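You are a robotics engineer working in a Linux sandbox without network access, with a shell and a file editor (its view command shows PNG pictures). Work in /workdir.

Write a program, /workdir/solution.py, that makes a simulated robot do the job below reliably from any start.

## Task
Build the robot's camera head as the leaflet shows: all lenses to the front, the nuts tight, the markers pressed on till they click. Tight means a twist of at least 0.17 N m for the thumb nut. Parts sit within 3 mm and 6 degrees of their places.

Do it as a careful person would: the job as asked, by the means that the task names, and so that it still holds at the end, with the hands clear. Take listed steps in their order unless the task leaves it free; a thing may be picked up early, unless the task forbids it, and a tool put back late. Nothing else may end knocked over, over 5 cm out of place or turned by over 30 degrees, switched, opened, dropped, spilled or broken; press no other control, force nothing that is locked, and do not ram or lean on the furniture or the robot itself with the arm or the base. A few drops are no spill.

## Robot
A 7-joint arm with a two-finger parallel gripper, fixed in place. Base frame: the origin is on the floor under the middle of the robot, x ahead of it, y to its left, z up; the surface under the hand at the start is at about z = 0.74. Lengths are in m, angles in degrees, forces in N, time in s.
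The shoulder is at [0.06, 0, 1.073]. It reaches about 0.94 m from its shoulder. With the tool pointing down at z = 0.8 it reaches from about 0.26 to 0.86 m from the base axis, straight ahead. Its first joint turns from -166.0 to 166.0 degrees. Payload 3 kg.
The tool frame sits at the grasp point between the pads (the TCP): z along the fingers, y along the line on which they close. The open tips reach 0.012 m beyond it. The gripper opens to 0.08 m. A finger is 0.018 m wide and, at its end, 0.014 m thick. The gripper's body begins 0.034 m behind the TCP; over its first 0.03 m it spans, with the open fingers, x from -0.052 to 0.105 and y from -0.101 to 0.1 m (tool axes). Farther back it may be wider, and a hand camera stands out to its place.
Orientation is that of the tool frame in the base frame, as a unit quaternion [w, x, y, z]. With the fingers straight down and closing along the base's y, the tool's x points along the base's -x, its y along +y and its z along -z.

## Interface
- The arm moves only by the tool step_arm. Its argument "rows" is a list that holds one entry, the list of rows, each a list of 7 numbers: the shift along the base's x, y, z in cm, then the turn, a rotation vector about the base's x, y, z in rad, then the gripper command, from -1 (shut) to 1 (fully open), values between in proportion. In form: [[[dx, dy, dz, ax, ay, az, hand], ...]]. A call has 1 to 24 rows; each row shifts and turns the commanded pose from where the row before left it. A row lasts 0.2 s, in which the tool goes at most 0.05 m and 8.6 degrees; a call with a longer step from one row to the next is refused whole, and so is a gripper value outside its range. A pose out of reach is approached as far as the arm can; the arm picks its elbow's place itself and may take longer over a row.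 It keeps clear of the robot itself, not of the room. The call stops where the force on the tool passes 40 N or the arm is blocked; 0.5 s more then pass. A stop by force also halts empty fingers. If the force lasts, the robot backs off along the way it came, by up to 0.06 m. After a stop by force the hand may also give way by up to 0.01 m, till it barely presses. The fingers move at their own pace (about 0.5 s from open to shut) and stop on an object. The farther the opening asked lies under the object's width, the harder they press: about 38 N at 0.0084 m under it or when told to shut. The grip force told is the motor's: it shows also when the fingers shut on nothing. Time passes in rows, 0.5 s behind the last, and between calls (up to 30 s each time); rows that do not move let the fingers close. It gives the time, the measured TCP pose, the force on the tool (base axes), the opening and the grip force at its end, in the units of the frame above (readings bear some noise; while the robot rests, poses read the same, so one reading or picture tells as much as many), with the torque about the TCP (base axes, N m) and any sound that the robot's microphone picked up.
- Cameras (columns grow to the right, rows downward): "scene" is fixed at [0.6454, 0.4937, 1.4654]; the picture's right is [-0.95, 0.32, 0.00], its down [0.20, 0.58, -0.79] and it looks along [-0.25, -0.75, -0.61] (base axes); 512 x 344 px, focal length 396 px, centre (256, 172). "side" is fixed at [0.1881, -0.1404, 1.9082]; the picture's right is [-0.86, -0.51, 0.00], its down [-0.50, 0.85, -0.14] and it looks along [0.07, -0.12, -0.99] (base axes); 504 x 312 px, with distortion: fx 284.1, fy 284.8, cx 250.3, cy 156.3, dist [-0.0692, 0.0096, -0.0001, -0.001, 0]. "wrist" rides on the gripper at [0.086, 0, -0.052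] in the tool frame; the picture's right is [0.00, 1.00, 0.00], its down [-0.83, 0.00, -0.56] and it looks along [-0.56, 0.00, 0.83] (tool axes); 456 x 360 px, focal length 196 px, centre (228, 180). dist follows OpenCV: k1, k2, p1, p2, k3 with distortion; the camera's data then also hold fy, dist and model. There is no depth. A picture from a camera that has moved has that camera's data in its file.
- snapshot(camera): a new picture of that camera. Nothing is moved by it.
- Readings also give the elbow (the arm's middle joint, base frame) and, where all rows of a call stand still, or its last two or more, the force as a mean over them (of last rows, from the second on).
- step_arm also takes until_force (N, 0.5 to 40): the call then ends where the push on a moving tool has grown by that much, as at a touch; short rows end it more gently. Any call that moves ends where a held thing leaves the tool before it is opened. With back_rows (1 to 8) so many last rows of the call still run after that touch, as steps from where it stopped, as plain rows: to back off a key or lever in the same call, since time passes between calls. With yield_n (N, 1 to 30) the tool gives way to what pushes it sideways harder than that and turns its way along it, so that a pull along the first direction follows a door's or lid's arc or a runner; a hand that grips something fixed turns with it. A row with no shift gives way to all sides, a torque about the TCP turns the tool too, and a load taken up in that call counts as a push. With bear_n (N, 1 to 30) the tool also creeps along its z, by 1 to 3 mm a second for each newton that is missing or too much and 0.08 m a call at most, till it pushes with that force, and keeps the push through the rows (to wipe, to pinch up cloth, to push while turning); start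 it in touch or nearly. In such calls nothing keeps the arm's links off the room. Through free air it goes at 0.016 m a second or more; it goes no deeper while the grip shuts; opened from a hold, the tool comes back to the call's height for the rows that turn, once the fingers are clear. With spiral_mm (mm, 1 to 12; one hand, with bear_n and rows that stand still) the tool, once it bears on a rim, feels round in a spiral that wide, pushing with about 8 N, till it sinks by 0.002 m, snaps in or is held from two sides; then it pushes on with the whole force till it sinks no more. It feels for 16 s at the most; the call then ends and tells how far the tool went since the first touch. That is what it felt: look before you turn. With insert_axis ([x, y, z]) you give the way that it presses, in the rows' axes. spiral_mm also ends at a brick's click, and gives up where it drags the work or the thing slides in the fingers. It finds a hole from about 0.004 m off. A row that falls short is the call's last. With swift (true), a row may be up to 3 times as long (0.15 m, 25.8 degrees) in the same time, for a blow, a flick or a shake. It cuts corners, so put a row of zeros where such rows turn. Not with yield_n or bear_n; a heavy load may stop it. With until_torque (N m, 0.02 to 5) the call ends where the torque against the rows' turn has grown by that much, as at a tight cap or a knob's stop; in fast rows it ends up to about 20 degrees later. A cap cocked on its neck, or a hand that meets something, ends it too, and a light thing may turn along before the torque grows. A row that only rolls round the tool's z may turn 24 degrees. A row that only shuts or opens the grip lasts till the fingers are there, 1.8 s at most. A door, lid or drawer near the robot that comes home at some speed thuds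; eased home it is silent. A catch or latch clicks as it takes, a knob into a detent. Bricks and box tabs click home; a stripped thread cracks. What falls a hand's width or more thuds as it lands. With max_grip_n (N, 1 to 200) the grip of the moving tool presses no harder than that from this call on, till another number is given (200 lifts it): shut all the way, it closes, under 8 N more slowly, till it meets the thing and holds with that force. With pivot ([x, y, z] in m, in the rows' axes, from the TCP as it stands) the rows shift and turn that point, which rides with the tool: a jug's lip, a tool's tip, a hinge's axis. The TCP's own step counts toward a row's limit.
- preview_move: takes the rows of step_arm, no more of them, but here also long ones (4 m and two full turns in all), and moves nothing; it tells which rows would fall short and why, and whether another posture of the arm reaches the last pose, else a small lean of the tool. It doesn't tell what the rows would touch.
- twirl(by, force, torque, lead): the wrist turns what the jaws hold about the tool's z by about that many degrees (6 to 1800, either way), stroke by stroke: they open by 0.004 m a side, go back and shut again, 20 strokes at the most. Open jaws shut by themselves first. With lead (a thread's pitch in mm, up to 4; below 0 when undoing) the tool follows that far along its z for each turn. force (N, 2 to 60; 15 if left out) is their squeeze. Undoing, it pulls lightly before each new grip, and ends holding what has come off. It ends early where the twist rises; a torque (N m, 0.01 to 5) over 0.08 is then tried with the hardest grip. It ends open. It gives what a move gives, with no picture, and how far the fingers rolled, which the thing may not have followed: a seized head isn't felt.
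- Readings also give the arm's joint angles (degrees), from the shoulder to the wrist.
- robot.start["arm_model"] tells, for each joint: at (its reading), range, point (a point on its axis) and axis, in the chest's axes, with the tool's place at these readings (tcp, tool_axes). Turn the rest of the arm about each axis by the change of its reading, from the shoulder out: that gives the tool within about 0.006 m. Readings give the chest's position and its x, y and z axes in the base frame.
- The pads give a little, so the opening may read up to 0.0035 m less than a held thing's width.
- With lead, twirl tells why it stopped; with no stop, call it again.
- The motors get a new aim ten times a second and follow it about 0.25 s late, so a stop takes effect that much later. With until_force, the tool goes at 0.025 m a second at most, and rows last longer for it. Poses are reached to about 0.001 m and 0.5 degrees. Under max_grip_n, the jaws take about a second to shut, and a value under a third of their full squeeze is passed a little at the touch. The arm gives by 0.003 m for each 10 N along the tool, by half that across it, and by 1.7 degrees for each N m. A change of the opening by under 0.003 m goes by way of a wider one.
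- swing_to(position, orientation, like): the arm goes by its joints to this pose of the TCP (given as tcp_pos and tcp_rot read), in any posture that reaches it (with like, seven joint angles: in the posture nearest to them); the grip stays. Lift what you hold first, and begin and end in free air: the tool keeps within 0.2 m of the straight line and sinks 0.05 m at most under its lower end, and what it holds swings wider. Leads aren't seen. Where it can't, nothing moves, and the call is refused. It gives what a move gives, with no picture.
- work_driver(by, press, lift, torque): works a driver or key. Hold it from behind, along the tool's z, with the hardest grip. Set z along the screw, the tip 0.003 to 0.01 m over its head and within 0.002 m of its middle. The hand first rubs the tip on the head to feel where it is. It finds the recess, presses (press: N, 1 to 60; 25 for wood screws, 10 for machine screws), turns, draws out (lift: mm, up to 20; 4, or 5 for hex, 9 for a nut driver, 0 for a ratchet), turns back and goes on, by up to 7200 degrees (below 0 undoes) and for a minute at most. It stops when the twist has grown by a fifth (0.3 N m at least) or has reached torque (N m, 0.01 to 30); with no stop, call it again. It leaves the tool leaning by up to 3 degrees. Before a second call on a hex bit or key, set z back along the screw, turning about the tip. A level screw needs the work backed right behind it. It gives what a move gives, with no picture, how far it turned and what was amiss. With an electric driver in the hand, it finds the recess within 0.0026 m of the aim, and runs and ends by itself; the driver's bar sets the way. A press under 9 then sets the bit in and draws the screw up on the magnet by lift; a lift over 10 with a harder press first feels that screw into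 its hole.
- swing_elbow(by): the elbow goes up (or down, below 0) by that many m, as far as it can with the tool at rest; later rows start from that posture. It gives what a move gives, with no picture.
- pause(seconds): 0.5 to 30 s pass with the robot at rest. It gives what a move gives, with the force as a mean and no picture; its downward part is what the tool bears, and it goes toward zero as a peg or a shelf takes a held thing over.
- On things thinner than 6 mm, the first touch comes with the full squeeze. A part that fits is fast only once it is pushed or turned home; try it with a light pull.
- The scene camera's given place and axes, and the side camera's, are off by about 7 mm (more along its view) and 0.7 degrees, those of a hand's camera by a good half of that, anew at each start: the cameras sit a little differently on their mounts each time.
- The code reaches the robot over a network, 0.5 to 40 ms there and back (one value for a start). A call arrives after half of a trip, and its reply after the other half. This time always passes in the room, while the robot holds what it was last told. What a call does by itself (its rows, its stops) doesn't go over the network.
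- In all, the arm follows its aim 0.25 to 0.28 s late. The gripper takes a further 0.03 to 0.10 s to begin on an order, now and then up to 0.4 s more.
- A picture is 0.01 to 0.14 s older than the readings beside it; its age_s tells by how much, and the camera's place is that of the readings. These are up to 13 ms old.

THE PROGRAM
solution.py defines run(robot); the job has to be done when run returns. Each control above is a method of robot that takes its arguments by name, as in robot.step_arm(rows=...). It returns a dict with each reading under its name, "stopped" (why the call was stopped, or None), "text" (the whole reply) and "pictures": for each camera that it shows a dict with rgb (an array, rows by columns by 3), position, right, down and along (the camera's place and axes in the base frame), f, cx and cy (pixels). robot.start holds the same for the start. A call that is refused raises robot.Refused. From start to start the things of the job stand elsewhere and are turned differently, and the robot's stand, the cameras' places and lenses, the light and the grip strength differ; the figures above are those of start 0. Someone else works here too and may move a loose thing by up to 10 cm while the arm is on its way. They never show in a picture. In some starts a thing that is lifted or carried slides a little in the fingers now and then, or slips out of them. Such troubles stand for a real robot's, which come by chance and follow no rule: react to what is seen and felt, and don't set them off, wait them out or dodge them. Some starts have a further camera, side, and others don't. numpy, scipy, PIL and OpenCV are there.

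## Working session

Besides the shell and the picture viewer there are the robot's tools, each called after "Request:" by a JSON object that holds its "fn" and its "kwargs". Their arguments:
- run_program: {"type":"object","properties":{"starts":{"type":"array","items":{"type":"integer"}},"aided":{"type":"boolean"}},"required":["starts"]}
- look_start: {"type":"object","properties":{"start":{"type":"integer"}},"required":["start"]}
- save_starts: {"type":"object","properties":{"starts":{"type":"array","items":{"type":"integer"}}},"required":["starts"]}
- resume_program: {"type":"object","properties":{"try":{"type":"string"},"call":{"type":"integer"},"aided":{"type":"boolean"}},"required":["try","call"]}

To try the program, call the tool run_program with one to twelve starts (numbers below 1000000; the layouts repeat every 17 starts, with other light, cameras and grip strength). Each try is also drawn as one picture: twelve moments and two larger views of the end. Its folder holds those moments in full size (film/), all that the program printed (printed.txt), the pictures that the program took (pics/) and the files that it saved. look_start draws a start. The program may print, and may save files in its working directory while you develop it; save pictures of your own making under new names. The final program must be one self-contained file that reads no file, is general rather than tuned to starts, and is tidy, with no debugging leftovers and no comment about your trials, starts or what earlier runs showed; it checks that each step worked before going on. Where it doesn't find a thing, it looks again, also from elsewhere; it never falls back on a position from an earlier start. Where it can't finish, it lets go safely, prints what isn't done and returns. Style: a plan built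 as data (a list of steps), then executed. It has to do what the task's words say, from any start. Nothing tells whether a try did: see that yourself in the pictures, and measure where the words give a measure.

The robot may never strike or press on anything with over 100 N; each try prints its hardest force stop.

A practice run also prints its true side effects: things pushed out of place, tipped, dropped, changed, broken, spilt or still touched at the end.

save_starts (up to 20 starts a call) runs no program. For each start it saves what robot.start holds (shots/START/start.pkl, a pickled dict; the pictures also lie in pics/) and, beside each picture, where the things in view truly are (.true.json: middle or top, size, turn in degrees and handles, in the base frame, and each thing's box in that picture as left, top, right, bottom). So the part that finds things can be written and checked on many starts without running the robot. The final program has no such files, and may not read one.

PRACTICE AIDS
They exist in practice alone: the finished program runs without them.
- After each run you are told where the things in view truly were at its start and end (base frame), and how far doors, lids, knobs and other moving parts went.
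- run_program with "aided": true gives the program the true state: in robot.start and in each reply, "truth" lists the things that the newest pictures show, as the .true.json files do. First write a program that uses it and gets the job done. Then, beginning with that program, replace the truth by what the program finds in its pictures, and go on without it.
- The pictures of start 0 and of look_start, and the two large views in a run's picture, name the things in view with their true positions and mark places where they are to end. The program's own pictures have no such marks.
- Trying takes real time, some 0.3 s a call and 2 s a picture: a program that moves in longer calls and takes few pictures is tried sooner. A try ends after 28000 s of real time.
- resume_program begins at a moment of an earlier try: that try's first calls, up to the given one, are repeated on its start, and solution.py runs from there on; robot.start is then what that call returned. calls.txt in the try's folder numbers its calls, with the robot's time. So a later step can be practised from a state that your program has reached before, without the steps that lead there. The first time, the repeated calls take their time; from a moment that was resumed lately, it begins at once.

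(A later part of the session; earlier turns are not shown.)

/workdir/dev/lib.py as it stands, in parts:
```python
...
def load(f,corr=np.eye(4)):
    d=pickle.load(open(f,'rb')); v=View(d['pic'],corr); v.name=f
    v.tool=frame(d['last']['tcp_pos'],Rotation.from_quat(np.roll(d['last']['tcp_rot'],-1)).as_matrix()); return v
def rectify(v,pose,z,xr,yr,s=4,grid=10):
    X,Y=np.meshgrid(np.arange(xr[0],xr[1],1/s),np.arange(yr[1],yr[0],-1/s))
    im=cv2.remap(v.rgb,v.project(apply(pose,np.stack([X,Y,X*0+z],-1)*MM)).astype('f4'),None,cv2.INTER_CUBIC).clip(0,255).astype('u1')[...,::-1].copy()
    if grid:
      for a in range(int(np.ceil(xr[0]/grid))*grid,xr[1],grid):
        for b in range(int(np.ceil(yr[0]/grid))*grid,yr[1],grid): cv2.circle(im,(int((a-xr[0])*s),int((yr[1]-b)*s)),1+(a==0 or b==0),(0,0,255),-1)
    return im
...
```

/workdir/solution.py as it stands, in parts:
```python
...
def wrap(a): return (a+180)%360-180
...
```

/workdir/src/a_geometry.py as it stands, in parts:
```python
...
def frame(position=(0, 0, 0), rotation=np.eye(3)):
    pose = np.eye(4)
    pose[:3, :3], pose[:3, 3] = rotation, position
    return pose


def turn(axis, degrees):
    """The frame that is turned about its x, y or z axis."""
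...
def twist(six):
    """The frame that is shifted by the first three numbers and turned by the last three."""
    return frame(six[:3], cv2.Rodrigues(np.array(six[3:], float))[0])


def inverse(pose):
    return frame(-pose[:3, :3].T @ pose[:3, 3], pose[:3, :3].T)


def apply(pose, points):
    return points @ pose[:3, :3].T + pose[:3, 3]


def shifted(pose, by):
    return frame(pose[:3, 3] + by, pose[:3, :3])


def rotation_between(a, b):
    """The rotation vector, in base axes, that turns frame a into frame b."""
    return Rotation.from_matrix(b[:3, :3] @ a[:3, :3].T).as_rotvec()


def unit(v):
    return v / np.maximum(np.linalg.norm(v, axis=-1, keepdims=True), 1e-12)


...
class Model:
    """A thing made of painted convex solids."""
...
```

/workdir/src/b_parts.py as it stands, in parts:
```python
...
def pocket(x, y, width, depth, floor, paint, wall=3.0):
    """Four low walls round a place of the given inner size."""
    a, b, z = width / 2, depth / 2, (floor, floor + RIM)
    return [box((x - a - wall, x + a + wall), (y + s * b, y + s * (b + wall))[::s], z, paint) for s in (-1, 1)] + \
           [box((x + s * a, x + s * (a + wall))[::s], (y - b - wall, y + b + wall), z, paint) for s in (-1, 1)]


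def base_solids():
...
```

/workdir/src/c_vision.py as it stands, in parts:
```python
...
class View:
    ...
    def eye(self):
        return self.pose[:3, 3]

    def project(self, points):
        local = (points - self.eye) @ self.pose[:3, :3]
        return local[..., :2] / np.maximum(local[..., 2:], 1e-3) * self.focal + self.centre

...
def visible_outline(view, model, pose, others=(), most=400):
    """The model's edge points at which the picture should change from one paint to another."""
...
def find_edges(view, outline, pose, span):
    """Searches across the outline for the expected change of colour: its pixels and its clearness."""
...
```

View /workdir/v/a.png

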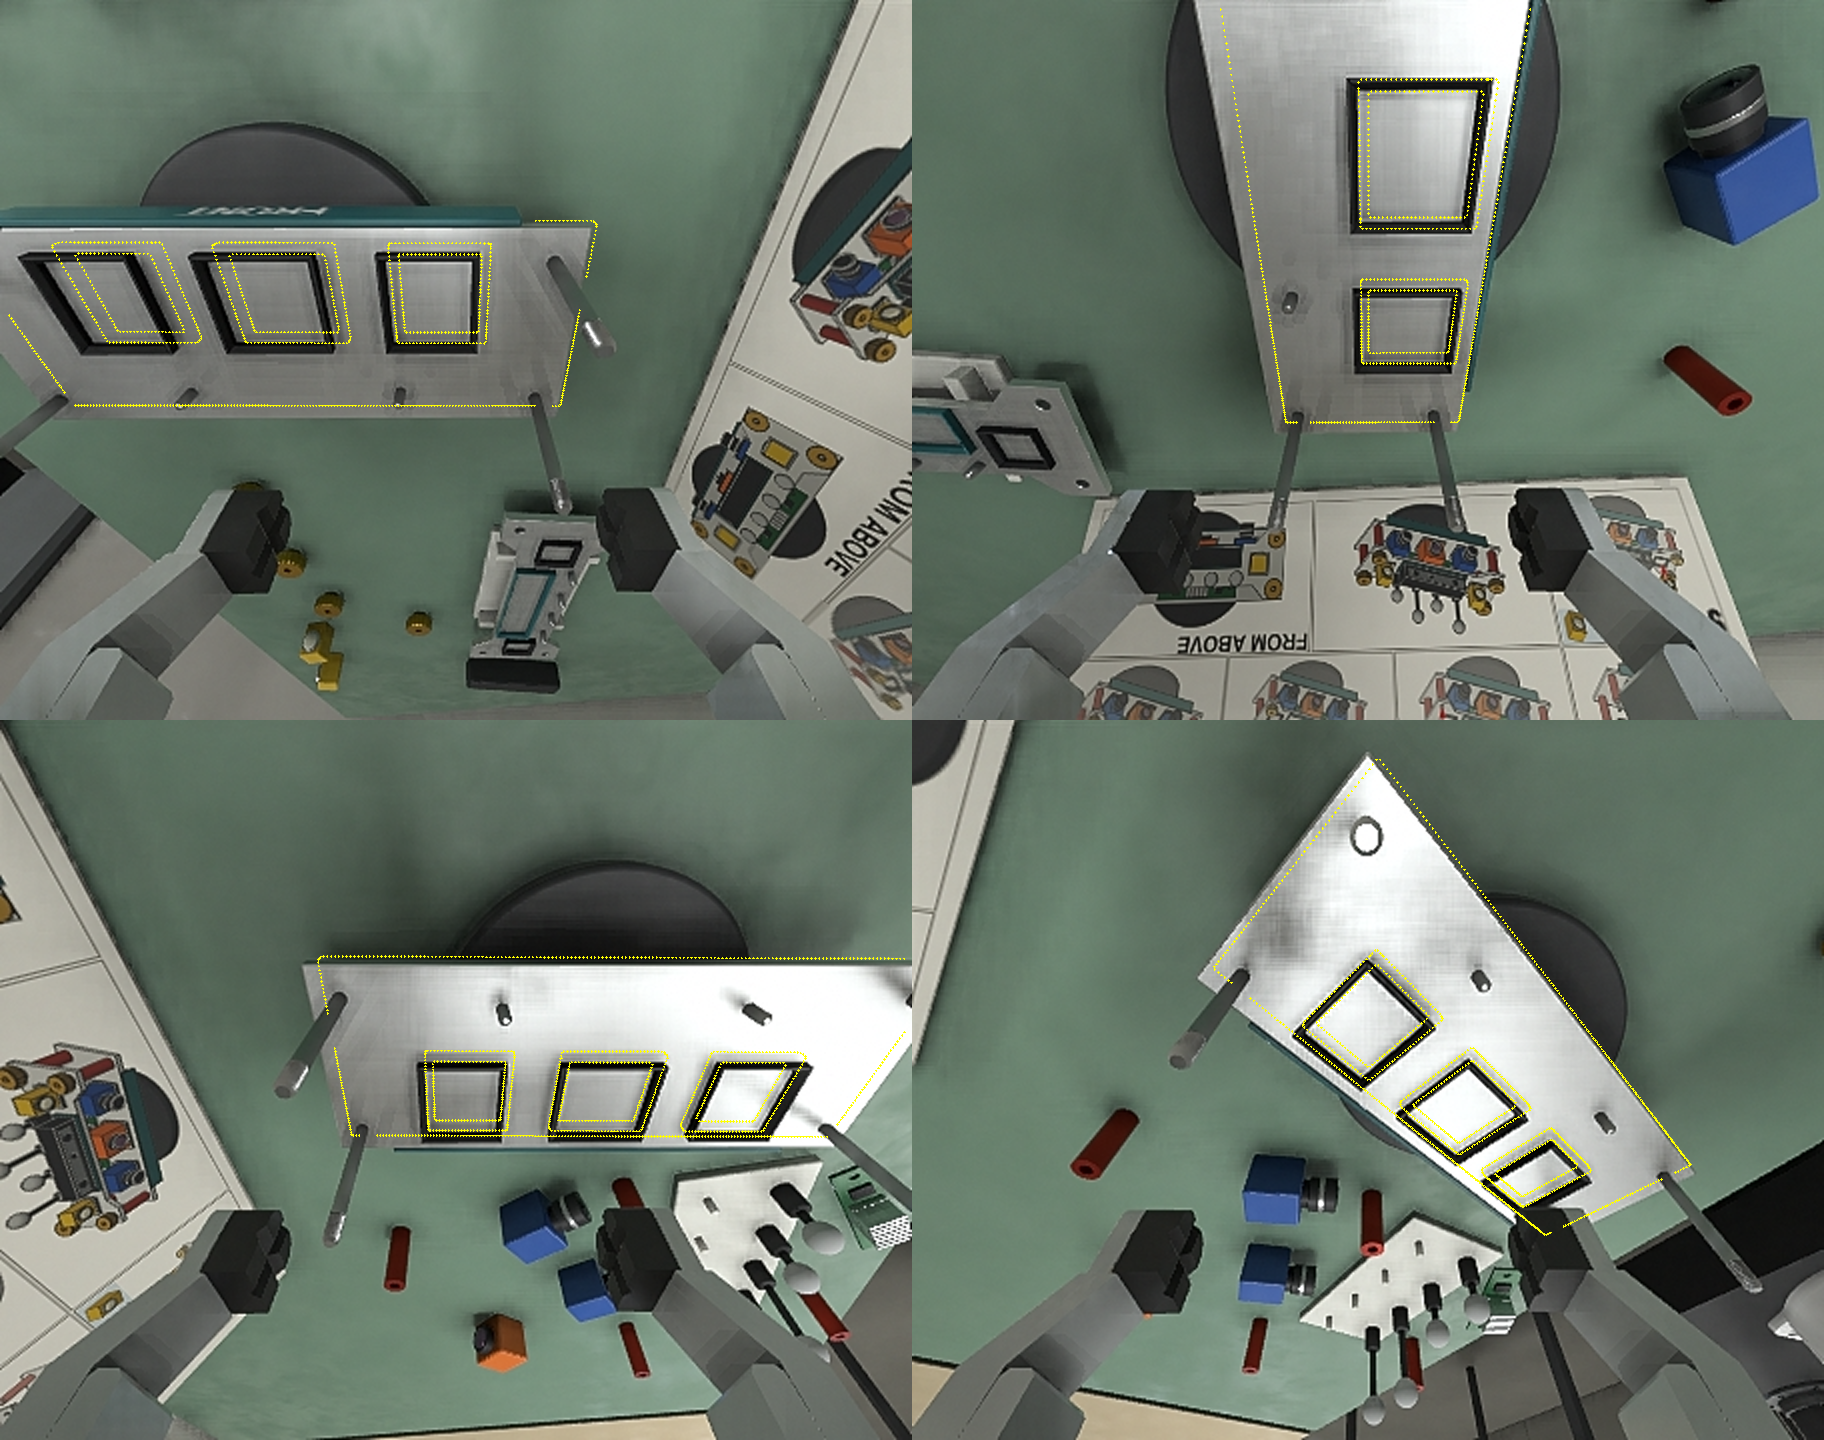

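```bash
cd /workdir; cat >> src/c_vision.py <<'EOF'

def slack(x=0.0, y=0.0, z=0.0, roll=0.0, pitch=0.0, yaw=0.0):
    """How far a pose may be off: mm along and degrees about three axes. Zero holds it."""
    return np.r_[np.array([x, y, z]) * MM, np.radians([roll, pitch, yaw])]


FLAT = slack(x=20, y=20, yaw=20)
Fit = namedtuple("Fit", "pose support length by_paint correction spread")


def fit(model, pose, views, free=FLAT, spans=(6, 3, 1.5, 1), others=(), axes=np.eye(3), mount=None, most=400):
    """Moves the model till its outline lies on the edges in the views.

    With mount (a slack) the camera's place on the hand is found along with it."""
    pivot = frame(apply(pose, model.middle), axes)
    in_pivot = inverse(pivot) @ pose
    scale = np.r_[free, np.zeros(6) if mount is None else mount]
    loose = np.flatnonzero(scale)
    cameras = [view.pose for view in views]

    def place(values):
        full = np.zeros(12)
        full[loose] = values * scale[loose]
        if mount is not None:
            for view, camera in zip(views, cameras):
                view.pose = camera @ twist(full[6:])
        return pivot @ twist(full[:6]) @ in_pivot

    def misses(values):
        now = place(values)
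        return np.concatenate([((view.project(apply(now, outline.points)) - found) * outline.normals).sum(1)
                               for view, outline, (found, _) in zip(views, outlines, edges)])

    values, normal = np.zeros(len(loose)), np.eye(len(loose))
    for span in spans:
        pose = place(values)
        outlines = [visible_outline(view, model, pose, others, most) for view in views]
        seen = [i for i, outline in enumerate(outlines) if len(outline.points)]
        if sum(len(outline.points) for outline in outlines) < 8:
            return Fit(pose, 0.0, 0.0, {}, None, np.full(6, np.inf))
        edges = [find_edges(views[i], outline, pose, span) if i in seen else (np.zeros((0, 2)), np.zeros(0))
                 for i, outline in enumerate(outlines)]
        lengths = np.concatenate([outline.weights for outline in outlines])
        clear = np.concatenate([clearness for _, clearness in edges])
        miss = misses(values)
        if len(loose):
            slope = np.array([(misses(values + 1e-3 * e) - miss) / 1e-3 for e in np.eye(len(loose))]).T
            change = np.zeros(len(loose))
            for width in (1.0, 0.6, 0.4, 0.3):
                weight = lengths * clear / (1 + ((miss + slope @ change) / (width * max(span, 1.3))) ** 2) ** 2
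                normal = slope.T @ (weight[:, None] * slope) + np.eye(len(loose))
                change = -np.linalg.solve(normal, slope.T @ (weight * miss) + values)
            values = values + change
    agree = lengths * clear * np.exp(-0.5 * (misses(values) / 0.9) ** 2)
    paints = np.concatenate([outline.inside for outline in outlines])
    by_paint = {name: (agree[paints == k].sum(), lengths[paints == k].sum()) for name, k in PAINT.items()}
    spread = np.zeros(12)
    spread[loose] = np.sqrt(np.diag(np.linalg.inv(normal))) * scale[loose]
    pose = place(values)
    return Fit(pose, agree.sum() / lengths.sum(), lengths.sum(), by_paint, inverse(views[0].told) @ views[0].pose, spread)

EOF
cat >> dev/lib.py <<'EOF'
def ps(p):
    r=Rotation.from_matrix(p[:3,:3]).as_euler('xyz',degrees=True); return '[%.2f %.2f %.2f | %.2f %.2f %.2f]'%(*(p[:3,3]*1e3),*r)
def fitdims(make,params,pose,views,free=FLAT,mount=None,iters=4,span=2,others=()):
    """make(**params)->solids ; fits numeric params + pose (+mount)"""
    names=list(params); p=dict(params)
    for it in range(iters):
        m=Model(make(**p)); f=fit(m,pose,views,free,spans=(span,1.5),mount=mount,others=others,most=1500); pose=f.pose
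        S0=make(**p); J=[];r=[];W=[]
        dS=[make(**{**p,n:p[n]+.01}) for n in names]
        for v in views:
            o=visible_outline(v,m,pose,others,1500)
            if not len(o.points): continue
            e,c=find_edges(v,o,pose,span if it<iters-2 else 1.2)
            from scipy.spatial import cKDTree
            sid=m.edges[cKDTree(m.edges[:,:3]).query(o.points)[1],13].astype(int)
            def res(X,P=pose): return ((v.project(apply(P,X))-e)*o.normals).sum(1)
            r0=res(o.points); cols=[]
            for S in dS:
                X=o.points.copy()
                for k in np.unique(sid):
                    A=np.c_[S0[k].points,np.ones(len(S0[k].points))]; D=np.linalg.lstsq(A,S[k].points-S0[k].points,rcond=None)[0]
                    X[sid==k]+=np.c_[X[sid==k],np.ones((sid==k).sum())]@D
                cols.append((res(X)-r0)/.01)
            for i in np.flatnonzero(free):
                t=np.zeros(6);t[i]=1e-5; cols.append((res(o.points,pose@twist(t))-r0)/1e-2)
            if mount is not None:
                for i in range(6):
                    t=np.zeros(6);t[i]=1e-5; P0=v.pose; v.pose=P0@twist(t); cols.append((res(o.points)-r0)/1e-2); v.pose=P0
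            J.append(np.array(cols).T); r.append(r0); W.append(o.weights*c)
        J=np.vstack(J);r=np.concatenate(r);W=np.concatenate(W);d=np.zeros(J.shape[1])
        for k in range(5):
            w=W/(1+((r+J@d)/(.7 if it else 1.5))**2)**2; N=J.T@(w[:,None]*J)+np.eye(len(d))*.01; d=-np.linalg.solve(N,J.T@(w*r))
        for n,x in zip(names,d): p[n]+=x
        t=np.zeros(6); nf=len(np.flatnonzero(free)); t[np.flatnonzero(free)]=d[len(names):len(names)+nf]*1e-3; pose=pose@twist(t)
        if mount is not None:
            for v in views: v.pose=v.pose@twist(d[-6:]*1e-3)
    sd=np.sqrt(np.diag(np.linalg.inv(N)))
    print(' '.join('%s=%.2f(%.2f)'%(n,p[n],s) for n,s in zip(names,sd)),'| pose',ps(pose),'support %.2f rms %.2f'%(f.support,np.sqrt((w*(r+J@d)**2).sum()/w.sum())))
    return p,pose
EOF
cat > dev/cal1.py <<'EOF'
exec(open('dev/lib.py').read())
V=[load(f) for f in sorted(glob.glob('runs/005_start1/base*_*.pkl'))]
B=Model(base_solids()); P=frame([0.534,0.01,0.746])@turn('z',168)
t=time.time();f=fit(B,P,V,slack(10,10,10,0,0,5),spans=(8,6,4,3,2,1.5),mount=slack(4,4,4,.6,.6,.6));print(time.time()-t,ps(f.pose),ps(f.correction),f.support,f.spread*1e3)
def make(deck,a,b,th,px,py,w1,w2,d1,wall,rim):
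    global RIM; RIM=rim
    s=[box((-a,a),(-b,b),(deck-th,deck),'metal'),rod(74,(0,12),'foot',sides=40,traced=False),box((-96,96),(-47,-44),(deck-20,deck),'teal',traced=False)]
    for x,w in ((-px,w1),(0,w2),(px,w1)): s+=pocket(x,py,w,d1,deck,'dark',wall)
    return s+[rod(3,(deck,105),'steel',at(x,y),12,traced=False) for x,y in STUDS]
z=(f.pose[2,3]-.74)*1e3; P=f.pose.copy();P[2,3]=.74
p,P=fitdims(make,dict(deck=40+z,a=120,b=44,th=5,px=62,py=-16,w1=32,w2=38,d1=36,wall=3,rim=4),P,V,mount=slack(4,4,4,.6,.6,.6),iters=5)
C=inverse(V[0].told)@V[0].pose; print(ps(C)); np.save('dev/C005.npy',C); np.save('dev/P005.npy',P)
B=Model(make(**p))
for v in V:
    f=fit(B,P,[v],slack(5,5,5,0,0,3),spans=(2,1.5)); print(v.name[-11:],ps(inverse(P)@f.pose),round(f.support,2))
EOF
python3 dev/cal1.py
```

```text
0.7940552234649658 [533.75 10.05 750.47 | 0.00 0.00 168.07] [2.89 0.67 -1.57 | -0.18 0.20 0.25] 0.8351954179072466 [0.01471804 0.01279573 2.37637946 0.         0.         0.27759448
 0.05733203 1.32950619 1.96663423 0.36864398 0.33787343 0.22065059]
deck=47.50(1.56) a=119.46(0.02) b=44.41(0.01) th=1.13(0.09) px=62.09(0.01) py=-15.99(0.01) w1=31.75(0.03) w2=37.71(0.03) d1=35.70(0.03) wall=2.67(0.02) rim=4.87(0.04) | pose [533.76 10.05 740.00 | 0.00 0.00 168.02] support 0.93 rms 0.21
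[3.09 -0.55 0.93 | -0.07 0.12 0.27]
baseL_0.pkl [0.13 -0.02 -0.09 | 0.00 0.00 -0.01] 0.92
baseL_1.pkl [-0.08 0.02 0.00 | 0.00 0.00 -0.03] 0.98
baseL_2.pkl [-0.04 -0.02 0.16 | 0.00 0.00 -0.01] 0.96
baseL_3.pkl [0.01 0.07 0.07 | 0.00 0.00 -0.03] 0.94
baseL_4.pkl [0.08 0.04 0.07 | 0.00 0.00 -0.04] 0.9
baseL_5.pkl [0.04 -0.11 -0.22 | 0.00 0.00 0.05] 0.9
baseL_6.pkl [0.21 -0.13 -0.23 | 0.00 0.00 0.01] 0.9
baseR_0.pkl [-0.08 0.11 -0.01 | 0.00 0.00 -0.02] 0.92
baseR_1.pkl [-0.16 -0.02 0.11 | 0.00 0.00 0.08] 0.93
baseR_2.pkl [0.29 0.07 0.21 | 0.00 0.00 0.04] 0.93
baseR_3.pkl [0.16 -0.00 0.33 | 0.00 0.00 -0.05] 0.9
baseR_4.pkl [0.06 -0.00 0.10 | 0.00 0.00 -0.09] 0.88
baseR_5.pkl [0.09 -0.13 -0.01 | 0.00 0.00 0.06] 0.95
baseR_6.pkl [-0.06 -0.08 -0.17 | 0.00 0.00 0.03] 0.97
/base_0.pkl [0.01 -0.01 -0.22 | 0.00 0.00 -0.00] 0.95
/base_1.pkl [-0.01 -0.02 -0.24 | 0.00 0.00 0.02] 0.96
/base_2.pkl [0.10 0.09 0.23 | 0.00 0.00 -0.01] 0.95
/base_3.pkl [0.02 0.13 0.19 | 0.00 0.00 -0.01] 0.96
/base_4.pkl [-0.08 -0.06 0.01 | 0.00 0.00 0.02] 0.91
/base_5.pkl [0.11 0.11 0.01 | 0.00 0.00 0.04] 0.95
/base_6.pkl [-0.01 0.04 -0.27 | 0.00 0.00 -0.02] 0.95
```

```bash
cd /workdir; cat > src/e_arm.py <<'EOF'

# ---------------------------------------------------------------- the arm

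DOWN = np.diag([-1.0, 1.0, -1.0, 1.0])
SHOULDER = np.array([0.06, 0.0, 1.073])
UPPER_ARM, FOREARM, ELBOW_OFFSET, WRIST_OFFSET, HAND_LENGTH = 0.316, 0.384, 0.0825, 0.088, 0.207
ROLL_RANGE = (-203.0, 113.0)
FULL_OPENING = 80.0


def azimuth(point):
    return np.degrees(np.arctan2(point[1] - SHOULDER[1], point[0] - SHOULDER[0]))


def radius(point):
    return np.hypot(*(point[:2] - SHOULDER[:2]))


def polar(r, degrees, z):
    return np.r_[SHOULDER[:2] + r * turn("z", degrees)[:2, 0], z]


def tool_pose(position, yaw, lean=0.0):
    """Fingers down; the camera looks along the yaw, and a lean tips the fingers that way."""
    return shifted(turn("z", yaw) @ DOWN @ turn("y", -lean), position)


def posture(pose):
    """The joint angles that reach the pose with the elbow up, and the wrist's distance from the shoulder."""
    upper, fore = np.hypot(UPPER_ARM, ELBOW_OFFSET), np.hypot(FOREARM, ELBOW_OFFSET)
    bend_upper, bend_fore = np.arctan2(ELBOW_OFFSET, UPPER_ARM), np.arctan2(ELBOW_OFFSET, FOREARM)
    z = pose[:3, 2]
    flange = pose[:3, 3] - HAND_LENGTH * z - SHOULDER
    forearm = flange * [1, 1, 0]
    for _ in range(8):
        offset = unit(forearm - z * (forearm @ z))
        wrist = flange - WRIST_OFFSET * offset
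        stretch = np.linalg.norm(wrist)
        d = np.clip(stretch, 0.1, upper + fore - 1e-5)
        out = unit(wrist * [1, 1, 0])
        j2 = np.arctan2(wrist @ out, wrist[2]) - np.arccos((upper ** 2 + d * d - fore ** 2) / (2 * upper * d)) - bend_upper
        j4 = np.pi - np.arccos((upper ** 2 + fore ** 2 - d * d) / (2 * upper * fore)) + bend_upper + bend_fore
        forearm = np.sin(j2 + j4) * out + np.cos(j2 + j4) * UP
        if (forearm - z * (forearm @ z)) @ out < 0.1:
            forearm = out
    across, hinge = np.cross(UP, out), np.cross(offset, z)
    j5 = np.arctan2(np.cross(across, hinge) @ forearm, across @ hinge)
    j6 = np.arctan2(forearm @ offset, forearm @ z)
    j7 = np.arctan2(offset @ pose[:3, 1], -offset @ pose[:3, 0])
    joints = np.degrees([np.arctan2(out[1], out[0]), j2, 0, j4, j5, j6, j7])
    joints[6] = wrap(joints[6] + 45) - 45
    return joints, stretch


def reachable(pose):
    joints, stretch = posture(pose)
    return 0.15 < stretch < 0.714 and ROLL_RANGE[0] < joints[6] < ROLL_RANGE[1] and joints[5] < 170


def blend(a, b, share):
    """The pose on the straight way from a to b."""
    rotation = Rotation.from_rotvec(share * rotation_between(a, b)).as_matrix() @ a[:3, :3]
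    return frame(a[:3, 3] + share * (b[:3, 3] - a[:3, 3]), rotation)


def straight(a, b, step=40 * MM):
    count = max(np.linalg.norm(b[:3, 3] - a[:3, 3]) / step, np.linalg.norm(rotation_between(a, b)) / 0.13, 1)
    count = int(np.ceil(count))
    return [blend(a, b, (k + 1) / count) for k in range(count)]


def around(a, b):
    """The way from a to b round the shoulder, rolling the way that the last joint allows."""
    def split(pose):
        place = pose[:3, 3]
        roll = -posture(pose)[0][6]
        lean = rotation_between(tool_pose(place, azimuth(place) + roll), pose)
        return np.r_[radius(place), azimuth(place), place[2], roll, turn("z", -azimuth(place))[:3, :3] @ lean]

    def join(v):
        pose = tool_pose(polar(*v[:3]), v[1] + v[3])
        lean = Rotation.from_rotvec(turn("z", v[1])[:3, :3] @ v[4:]).as_matrix()
        return frame(pose[:3, 3], lean @ pose[:3, :3])

    first, last = split(a), split(b)
    for count in range(1, 200):
        way = [join(first + (last - first) * k / count) for k in range(count + 1)]
        if all(len(straight(p, q, 46 * MM)) == 1 for p, q in zip(way, way[1:])):
            break
    return way[1:]


class Arm:
    """Moves the tool through poses and keeps its latest readings."""

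    def __init__(self, robot):
        self.robot, self.reply = robot, robot.start
        self.aim = self.pose
        self.opening = self.width

    @property
    def pose(self):
        return frame(self.reply["tcp_pos"], Rotation.from_quat(np.roll(self.reply["tcp_rot"], -1)).as_matrix())

    @property
    def width(self):
        return self.reply["gripper_width"] / MM

    def call(self, control, **arguments):
        """Runs one of the robot's own controls, after which the arm aims at where it stands."""
        self.reply = getattr(self.robot, control)(**arguments)
        self.aim = self.pose
        return self.reply

    def rows(self, poses):
        hand = float(np.clip(2 * self.opening / FULL_OPENING - 1, -1, 1))
        return [[[*map(float, 100 * (b[:3, 3] - a[:3, 3])), *map(float, rotation_between(a, b)), hand]
                 for a, b in zip([self.aim, *poses], poses)]]

    def follow(self, poses, **options):
        """Goes through the poses, one a row. Tells whether it got through without a stop."""
        for first in range(0, len(poses), 24):
            part = poses[first:first + 24]
            self.reply = self.robot.step_arm(rows=self.rows(part), **options)
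            off = np.linalg.norm(self.pose[:3, 3] - part[-1][:3, 3])
            self.aim = self.pose if self.reply["stopped"] or off > 2.5 * MM else blend(part[-1], self.pose, 0.3)
            if self.reply["stopped"]:
                return False
        return True

    def move(self, pose, step=40 * MM, **options):
        return self.follow(straight(self.aim, pose, step), **options)

    def grip(self, opening, **options):
        self.opening = opening
        self.follow([self.aim], **options)

    def tidy_elbow(self):
        """Brings the elbow back over the arm, from where it tends to drift."""
        joints, stretch = posture(self.pose)
        if abs(self.reply["joint angles"][2]) > 15 and stretch > 0.225:
            try:
                self.call("swing_to", position=list(map(float, self.pose[:3, 3])), like=list(map(float, joints)),
                          orientation=list(map(float, np.roll(Rotation.from_matrix(self.pose[:3, :3]).as_quat(), 1))))
            except self.robot.Refused:
                pass

EOF
cat >> dev/lib.py <<'EOF'
EOF
cat > dev/dbg.py <<'EOF'
import pickle,time
def save_snap(arm,name,cam='wrist'):
    r=arm.robot.snapshot(camera=cam)
    d={'pic':dict(r['pictures'][cam]),'last':{k:arm.reply[k] for k in ('tcp_pos','tcp_rot','gripper_width')},'truth':r.get('truth')}
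    pickle.dump(d,open(f'{name}.pkl','wb')); return d
EOF
cat > dev/e4.py <<'EOF'
def run(robot):
    arm=Arm(robot)
    def J(): return arm.reply['joint angles']
    def go(pose,z=None):
        if z is None: ok=arm.follow(around(arm.aim,pose))
        else:
            a=shifted(arm.aim,UP*(z-arm.aim[2,3])); b=shifted(pose,UP*(z-pose[2,3]))
            ok=arm.follow(straight(arm.aim,a)+around(a,b)); j=J(); arm.tidy_elbow(); print('   ',j,'>',J()); ok=arm.move(pose) and ok
        e=np.linalg.norm(arm.pose[:3,3]-pose[:3,3])
        if not ok or e>.003: print('short',round(e,4),arm.reply['stopped'],J(),np.round(posture(pose)[0]))
    T=[('base',[0.534,0.01,0.79],168,0.885,0.0,(0,-25,25)),('tray',[0.415,0.23,0.77],80,0.86,0.02,(0,25)),
       ('nut',[0.421,-0.292,0.747],0,0.785,0.02,(30,)),('lamp',[0.365,-0.432,0.755],-112,0.80,0.02,(0,30)),('sensor',[0.569,-0.497,0.753],-24,0.80,0.02,(0,20)),('top',[0.613,-0.293,0.768],-107,0.83,0.03,(0,25))]
    for name,c,yaw,z,back,leans in T:
        c=np.array(c); first=True; k=0
        for y in sorted([yaw+90*k for k in range(4)],key=lambda y:wrap(y-azimuth(c)-45)):
            for lean in leans:
                p=tool_pose(np.r_[c[:2],z+(0.015 if lean>0 and name!='nut' else 0)]-turn('z',y)[:3,0]*(back+(0.04 if lean>0 else 0)),y,lean)
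                if not reachable(p): continue
                go(p,0.94 if first else None); first=False
                save_snap(arm,f'{name}_{k}'); k+=1
                if name=='base': print(np.round(posture(p)[0]),J())
    for y in (0,90,180):
        go(tool_pose(polar(.34,-30,.86),-30+y),0.94)
        for r,z in ((.28,.86),(.24,.86),(.24,.80),(.24,.76),(.21,.76),(.21,.86),(.34,.86)):
            p=tool_pose(polar(r,-30,z),-30+y); ok=arm.move(p); print(y,r,z,ok,round(posture(p)[1],3),np.round((arm.pose-p)[:3,3]*1e3),J(),arm.reply['stopped'])
EOF
cat src/*.py dev/dbg.py dev/e4.py > solution.py; python3 -c "
exec(open('dev/lib.py').read())
print(posture(tool_pose([0.4362, 0.0184, 1.003],0)),posture(tool_pose([0.5,.3,.95],180)),posture(tool_pose([0.5,.3,.95],100,20)))
print(len(around(tool_pose([0.5,.3,.95],180),tool_pose([0.5,-.3,.95],-100,20))), tool_pose([0,0,0],0,20)[:3,2])"
```

```text
(array([  2.80011402, -24.88782567,   0.        , 155.0103366 ,
         0.        ,  49.87748907,   2.80011402]), np.float64(0.31951158349052305)) (array([ 3.42868770e+01,  6.77719883e+00,  0.00000000e+00,  1.29423175e+02,
       -4.59122448e-15,  4.37996260e+01, -1.45713123e+02]), np.float64(0.4524077477584925)) (array([ 31.03245769,   5.15502722,   0.        , 133.55852666,
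        31.16857426,  38.08492033, -93.20530609]), np.float64(0.4321679785384301))
38 [ 0.34202014  0.         -0.93969262]
```

Request:
{"fn": "run_program", "kwargs": {"starts": [1]}}

```text
start 1: the program ran to its end; ended at 191 s after 126 calls; force stops 0; side effects: none; picture: runs/009_start1/film.png
truly, at the start (base frame, m): head base middle [0.534, 0.01, 0.793], turned 168.0 degrees; blue camera middle [0.565, 0.148, 0.756], turned -64.0 degrees; blue camera middle [0.53, 0.245, 0.756], turned -69.0 degrees; orange camera middle [0.625, 0.322, 0.757], turned 42.0 degrees; circuit board middle [0.333, 0.206, 0.751], turned 119.0 degrees; spacer middle [0.348, 0.313, 0.761], turned 132.0 degrees; spacer middle [0.499, 0.357, 0.761], turned 164.0 degrees; spacer middle [0.509, 0.143, 0.761], turned 87.0 degrees; spacer middle [0.674, 0.162, 0.761], turned -146.0 degrees; top plate middle [0.613, -0.293, 0.768], turned -107.0 degrees; depth sensor middle [0.569, -0.497, 0.753], turned -24.0 degrees; yellow lamp middle [0.384, -0.352, 0.755], turned -176.0 degrees; yellow lamp middle [0.365, -0.432, 0.755], turned -112.0 degrees; thumb nut middle [0.427, -0.127, 0.747], turned 124.0 degrees; thumb nut middle [0.417, -0.215, 0.747], turned -80.0 degrees; thumb nut middle [0.421, -0.292, 0.747], turned -75.0 degrees
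truly, at the end (base frame, m): head base middle [0.534, 0.01, 0.793], turned 168.0 degrees; blue camera middle [0.565, 0.148, 0.756], turned -64.0 degrees; blue camera middle [0.53, 0.245, 0.756], turned -69.0 degrees; orange camera middle [0.625, 0.322, 0.757], turned 42.0 degrees; circuit board middle [0.333, 0.206, 0.751], turned 119.0 degrees; spacer middle [0.348, 0.313, 0.761], turned 132.0 degrees; spacer middle [0.499, 0.357, 0.761], turned 164.0 degrees; spacer middle [0.509, 0.143, 0.761], turned 87.0 degrees; spacer middle [0.674, 0.162, 0.761], turned -146.0 degrees; top plate middle [0.613, -0.293, 0.768], turned -107.0 degrees; depth sensor middle [0.569, -0.497, 0.753], turned -24.0 degrees; yellow lamp middle [0.412, -0.355, 0.755], turned -150.0 degrees; yellow lamp middle [0.365, -0.432, 0.755], turned -112.0 degrees; thumb nut middle [0.427, -0.127, 0.747], turned 124.0 degrees; thumb nut middle [0.417, -0.215, 0.747], turned -80.0 degrees; thumb nut middle [0.421, -0.292, 0.747], turned -75.0 degrees
4.2, 35.8, 14.3, 87.4, -10.1, 58.0, 76.9]
    [-51.7, 23.5, 28.4, 110.3, -14.4, 49.5, 91.2] > [-25.0, 20.8, -0.3, 110.5, 0.3, 48.4, 81.4]
    [-69.2, -31.3, 45.1, 163.8, 31.8, 43.8, -22.6] > [-29.3, -24.0, -0.5, 165.4, -0.5, 38.2, 0.7]
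0 0.28 0.86 True 0.192 [ 0. -0.  0.] [-87.7, -47.8, 80.1, 171.2, 72.4, 49.7, -46.1] None
0 0.24 0.86 True 0.152 [16. -9. -0.] [-86.0, -85.7, 90.6, 173.9, 89.9, 85.5, -49.7] None
0 0.24 0.8 True 0.166 [15. -9. 49.] [-86.5, -78.7, 91.7, 173.8, 90.1, 78.6, -50.0] None
0 0.24 0.76 True 0.185 [-0.  1.  1.] [-94.5, -70.5, 114.7, 171.2, 111.5, 67.4, -56.2] None
0 0.21 0.76 True 0.162 [ 0. -0.  1.] [-99.7, -49.9, 115.6, 173.8, 110.8, 47.7, -62.3] None
0 0.21 0.86 True 0.122 [  1.  -0. -76.] [-132.6, -11.3, 130.2, 173.7, 97.5, 8.8, -69.4] None
0 0.34 0.86 True 0.252 [-102.   59.  -72.] [-137.0, -8.9, 132.4, 173.9, 89.0, 6.8, -63.2] None
    [-136.9, -8.9, 132.4, 173.8, 89.2, 6.7, -63.3] > [-136.9, -8.9, 132.4, 173.8, 89.2, 6.7, -63.3]
90 0.28 0.86 True 0.192 [ 1. -0. -1.] [-78.2, -29.9, 66.4, 173.3, 57.4, 33.0, -127.4] None
90 0.24 0.86 True 0.152 [ 21. -12.  -1.] [-85.0, -56.0, 81.7, 173.7, 77.8, 57.2, -137.7] None
90 0.24 0.8 True 0.166 [12. -8. 30.] [-89.2, -58.2, 92.0, 173.7, 88.3, 58.4, -141.9] None
90 0.24 0.76 True 0.185 [-1. -0. -1.] [-102.0, -57.7, 114.7, 169.9, 108.5, 54.1, -150.8] None
90 0.21 0.76 True 0.162 [-0.  1. -1.] [-99.5, -50.3, 116.4, 173.7, 111.0, 47.7, -152.1] None
90 0.21 0.86 True 0.122 [  0.   0. -76.] [-133.5, -11.1, 131.3, 173.8, 97.3, 8.4, -159.4] None
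90 0.34 0.86 True 0.252 [-105.   61.  -73.] [-162.9, -6.7, 157.8, 173.7, 91.2, 2.4, -156.4] None
    [-162.8, -6.2, 157.7, 174.1, 89.7, 2.3, -155.1] > [-162.8, -6.2, 157.7, 174.1, 89.7, 2.3, -155.1]
short 0.136 None [-144.1, -7.7, 139.6, 173.8, 89.4, 4.5, -157.2] [ -30.   -8.    0.  167.    0.   21. -180.]
180 0.28 0.86 True 0.192 [-46.  27. -70.] [-123.6, -11.6, 120.4, 173.7, 89.7, 9.4, -159.8] None
180 0.24 0.86 True 0.152 [-11.   7. -69.] [-119.3, -12.8, 116.3, 173.7, 90.5, 11.1, -163.5] None
180 0.24 0.8 True 0.166 [-2.  2. -3.] [-105.9, -19.2, 103.0, 173.7, 84.9, 19.0, -208.6] None
180 0.24 0.76 True 0.185 [-0.  2. 34.] [-120.1, -10.9, 114.4, 173.7, 79.6, 10.2, -208.4] None
180 0.21 0.76 True 0.162 [ 25. -13.  32.] [-128.0, -9.3, 121.6, 173.7, 78.7, 8.2, -209.1] None
180 0.21 0.86 True 0.122 [ 25. -13. -66.] [-122.2, -10.5, 116.7, 173.7, 79.4, 9.5, -209.3] None
180 0.34 0.86 True 0.252 [-1. -1.  0.] [-92.3, -18.1, 72.3, 164.5, 39.8, 27.2, -207.7] None
```

```bash
cd /workdir; cut -c1-200 runs/009_start1/printed.txt | head -42
```

```text
    [-7.2, -0.9, 8.3, 141.1, 0.3, 39.7, 103.2] > [-7.2, -0.9, 8.3, 141.1, 0.3, 39.7, 103.2]
[  1.   6.   0. 143.   0.  31. 103.] [-6.9, 6.3, 8.0, 142.5, -1.7, 31.3, 104.6]
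[ -3.   7.   0. 142.  45.  36.  61.] [-16.2, 7.1, 13.2, 142.2, 43.2, 34.5, 61.9]
[  1.   6.   0. 143.   0.  31.  13.] [-11.7, 6.4, 12.7, 142.6, -3.3, 31.2, 15.7]
[ -0.  17.   0. 123.   5.  64.   8.] [-12.8, 17.1, 12.6, 123.5, 1.4, 64.3, 11.1]
[  5.  -2.   0. 164.  -8.  66.  19.] [-20.6, -0.9, 12.6, 155.4, -74.0, 1.5, 77.4]
[  1.   6.   0. 143.   0.  31. -77.] [-15.3, 6.6, 16.1, 142.4, -3.3, 31.5, -74.8]
[  7.  10.   0. 135. -32.  48. -46.] [-8.9, 10.9, 16.4, 135.0, -36.4, 49.5, -42.7]
[  -9.    4.    0.  142.   41.   40. -121.] [-29.5, 4.4, 20.6, 142.7, 39.5, 38.6, -119.4]
[   1.    6.    0.  143.    0.   31. -167.] [-22.3, 7.0, 23.0, 142.3, -5.6, 31.4, -163.0]
[   3.    6.    0.  157.   -7.   66. -163.] [-8.8, 6.7, 0.4, 147.6, -76.8, 1.8, -99.7]
[  -1.   21.    0.  114.    5.   69. -172.] [-21.0, 22.2, 20.9, 114.3, -2.8, 69.3, -166.0]
    [-0.8, -13.7, 37.2, 153.0, 13.3, 38.9, 35.4] > [33.6, -11.0, 1.3, 153.1, 0.4, 37.9, 44.6]
    [-2.5, -10.7, -26.3, 153.8, -60.0, 36.0, 111.3] > [-26.7, -9.8, -2.1, 154.5, -55.4, 32.6, 108.4]
short 0.0409 None [-163.7, -61.5, 117.8, 109.9, 53.2, 78.7, -208.9] [ -30.   35.    0.  113.  -17.   60. -198.]
    [-153.4, -79.4, 84.0, 126.0, 77.8, 88.8, 12.2] > [-51.6, 5.7, -1.4, 132.6, 0.2, 42.0, 59.2]
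    [-54.2, 35.8, 14.3, 87.4, -10.1, 58.0, 76.9] > [-54.2, 35.8, 14.3, 87.4, -10.1, 58.0, 76.9]
    [-51.7, 23.5, 28.4, 110.3, -14.4, 49.5, 91.2] > [-25.0, 20.8, -0.3, 110.5, 0.3, 48.4, 81.4]
    [-69.2, -31.3, 45.1, 163.8, 31.8, 43.8, -22.6] > [-29.3, -24.0, -0.5, 165.4, -0.5, 38.2, 0.7]
0 0.28 0.86 True 0.192 [ 0. -0.  0.] [-87.7, -47.8, 80.1, 171.2, 72.4, 49.7, -46.1] None
0 0.24 0.86 True 0.152 [16. -9. -0.] [-86.0, -85.7, 90.6, 173.9, 89.9, 85.5, -49.7] None
0 0.24 0.8 True 0.166 [15. -9. 49.] [-86.5, -78.7, 91.7, 173.8, 90.1, 78.6, -50.0] None
0 0.24 0.76 True 0.185 [-0.  1.  1.] [-94.5, -70.5, 114.7, 171.2, 111.5, 67.4, -56.2] None
0 0.21 0.76 True 0.162 [ 0. -0.  1.] [-99.7, -49.9, 115.6, 173.8, 110.8, 47.7, -62.3] None
0 0.21 0.86 True 0.122 [  1.  -0. -76.] [-132.6, -11.3, 130.2, 173.7, 97.5, 8.8, -69.4] None
0 0.34 0.86 True 0.252 [-102.   59.  -72.] [-137.0, -8.9, 132.4, 173.9, 89.0, 6.8, -63.2] None
    [-136.9, -8.9, 132.4, 173.8, 89.2, 6.7, -63.3] > [-136.9, -8.9, 132.4, 173.8, 89.2, 6.7, -63.3]
90 0.28 0.86 True 0.192 [ 1. -0. -1.] [-78.2, -29.9, 66.4, 173.3, 57.4, 33.0, -127.4] None
90 0.24 0.86 True 0.152 [ 21. -12.  -1.] [-85.0, -56.0, 81.7, 173.7, 77.8, 57.2, -137.7] None
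90 0.24 0.8 True 0.166 [12. -8. 30.] [-89.2, -58.2, 92.0, 173.7, 88.3, 58.4, -141.9] None
90 0.24 0.76 True 0.185 [-1. -0. -1.] [-102.0, -57.7, 114.7, 169.9, 108.5, 54.1, -150.8] None
90 0.21 0.76 True 0.162 [-0.  1. -1.] [-99.5, -50.3, 116.4, 173.7, 111.0, 47.7, -152.1] None
90 0.21 0.86 True 0.122 [  0.   0. -76.] [-133.5, -11.1, 131.3, 173.8, 97.3, 8.4, -159.4] None
90 0.34 0.86 True 0.252 [-105.   61.  -73.] [-162.9, -6.7, 157.8, 173.7, 91.2, 2.4, -156.4] None
    [-162.8, -6.2, 157.7, 174.1, 89.7, 2.3, -155.1] > [-162.8, -6.2, 157.7, 174.1, 89.7, 2.3, -155.1]
short 0.136 None [-144.1, -7.7, 139.6, 173.8, 89.4, 4.5, -157.2] [ -30.   -8.    0.  167.    0.   21. -180.]
180 0.28 0.86 True 0.192 [-46.  27. -70.] [-123.6, -11.6, 120.4, 173.7, 89.7, 9.4, -159.8] None
180 0.24 0.86 True 0.152 [-11.   7. -69.] [-119.3, -12.8, 116.3, 173.7, 90.5, 11.1, -163.5] None
180 0.24 0.8 True 0.166 [-2.  2. -3.] [-105.9, -19.2, 103.0, 173.7, 84.9, 19.0, -208.6] None
180 0.24 0.76 True 0.185 [-0.  2. 34.] [-120.1, -10.9, 114.4, 173.7, 79.6, 10.2, -208.4] None
180 0.21 0.76 True 0.162 [ 25. -13.  32.] [-128.0, -9.3, 121.6, 173.7, 78.7, 8.2, -209.1] None
180 0.21 0.86 True 0.122 [ 25. -13. -66.] [-122.2, -10.5, 116.7, 173.7, 79.4, 9.5, -209.3] None
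```

```bash
cd /workdir
cat > dev/cal2.py <<'EOF'
exec(open('dev/lib.py').read())
C=np.load('dev/C005.npy');P=np.load('dev/P005.npy')
V=[load(f,C) for f in sorted(glob.glob('runs/009_start1/base*_*.pkl')+glob.glob('runs/005_start1/base*_*.pkl'))]
def make(deck,a,b,th,px,py,w1,w2,d1,wall,rim):
    global RIM; RIM=rim
    s=[box((-a,a),(-b,b),(deck-th,deck),'metal'),rod(74,(0,12),'foot',sides=40,traced=False),box((-96,96),(-47,-44),(deck-20,deck),'teal',traced=False)]
    for x,w in ((-px,w1),(0,w2),(px,w1)): s+=pocket(x,py,w,d1,deck,'dark',wall)
    return s+[rod(3,(deck,105),'steel',at(x,y),12,traced=False) for x,y in STUDS]
p,P=fitdims(make,dict(deck=47.5,a=120,b=44,th=4,px=62,py=-16,w1=32,w2=38,d1=36,wall=3,rim=5),P,V,mount=slack(4,4,4,.6,.6,.6),iters=5)
C=inverse(V[0].told)@V[0].pose; print(ps(C)); np.save('dev/C005.npy',C); np.save('dev/P005.npy',P)
def side(v,pose,y,xr,zr,s=6):
    return rectify(v,pose@turn('x',90),-y,xr,zr,s)
L=lambda n:load(f'runs/009_start1/{n}.pkl',C)
for i in range(11): print(i,ps(inverse(P)@L(f'base_{i}').pose)[:26],end=' ')
a=side(L('base_1'),P,-32,(-125,125),(20,115)); b=side(L('base_6'),P,32,(-125,125),(20,115)); c=side(L('base_1'),P,-46,(-125,125),(0,55))
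cv2.imwrite('v/a.png',np.vstack([a,b,c]))
EOF
python3 dev/cal2.py
```

```text
deck=46.37(0.04) a=119.45(0.02) b=44.43(0.01) th=0.68(0.06) px=62.08(0.01) py=-15.99(0.01) w1=31.78(0.02) w2=37.73(0.03) d1=35.72(0.02) wall=2.66(0.01) rim=4.85(0.03) | pose [533.76 10.04 740.00 | 0.00 0.00 168.02] support 0.92 rms 0.22
[3.06 -1.21 1.84 | -0.08 0.13 0.26]
0 [-3.03 -86.49 195.70 | 145 1 [-3.34 -57.13 226.80 | 170 2 [86.68 -3.41 195.48 | 145. 3 [57.56 -2.85 227.58 | 170. 4 [139.34 -2.48 168.32 | 120 5 [2.61 87.22 195.41 | 145.6 6 [3.32 57.22 227.07 | 170.8 7 [3.62 140.68 169.81 | 120. 8 [-86.51 2.64 194.80 | 145. 9 [-56.68 3.23 228.69 | 171. 10 [-139.74 3.60 169.02 | 120 
```

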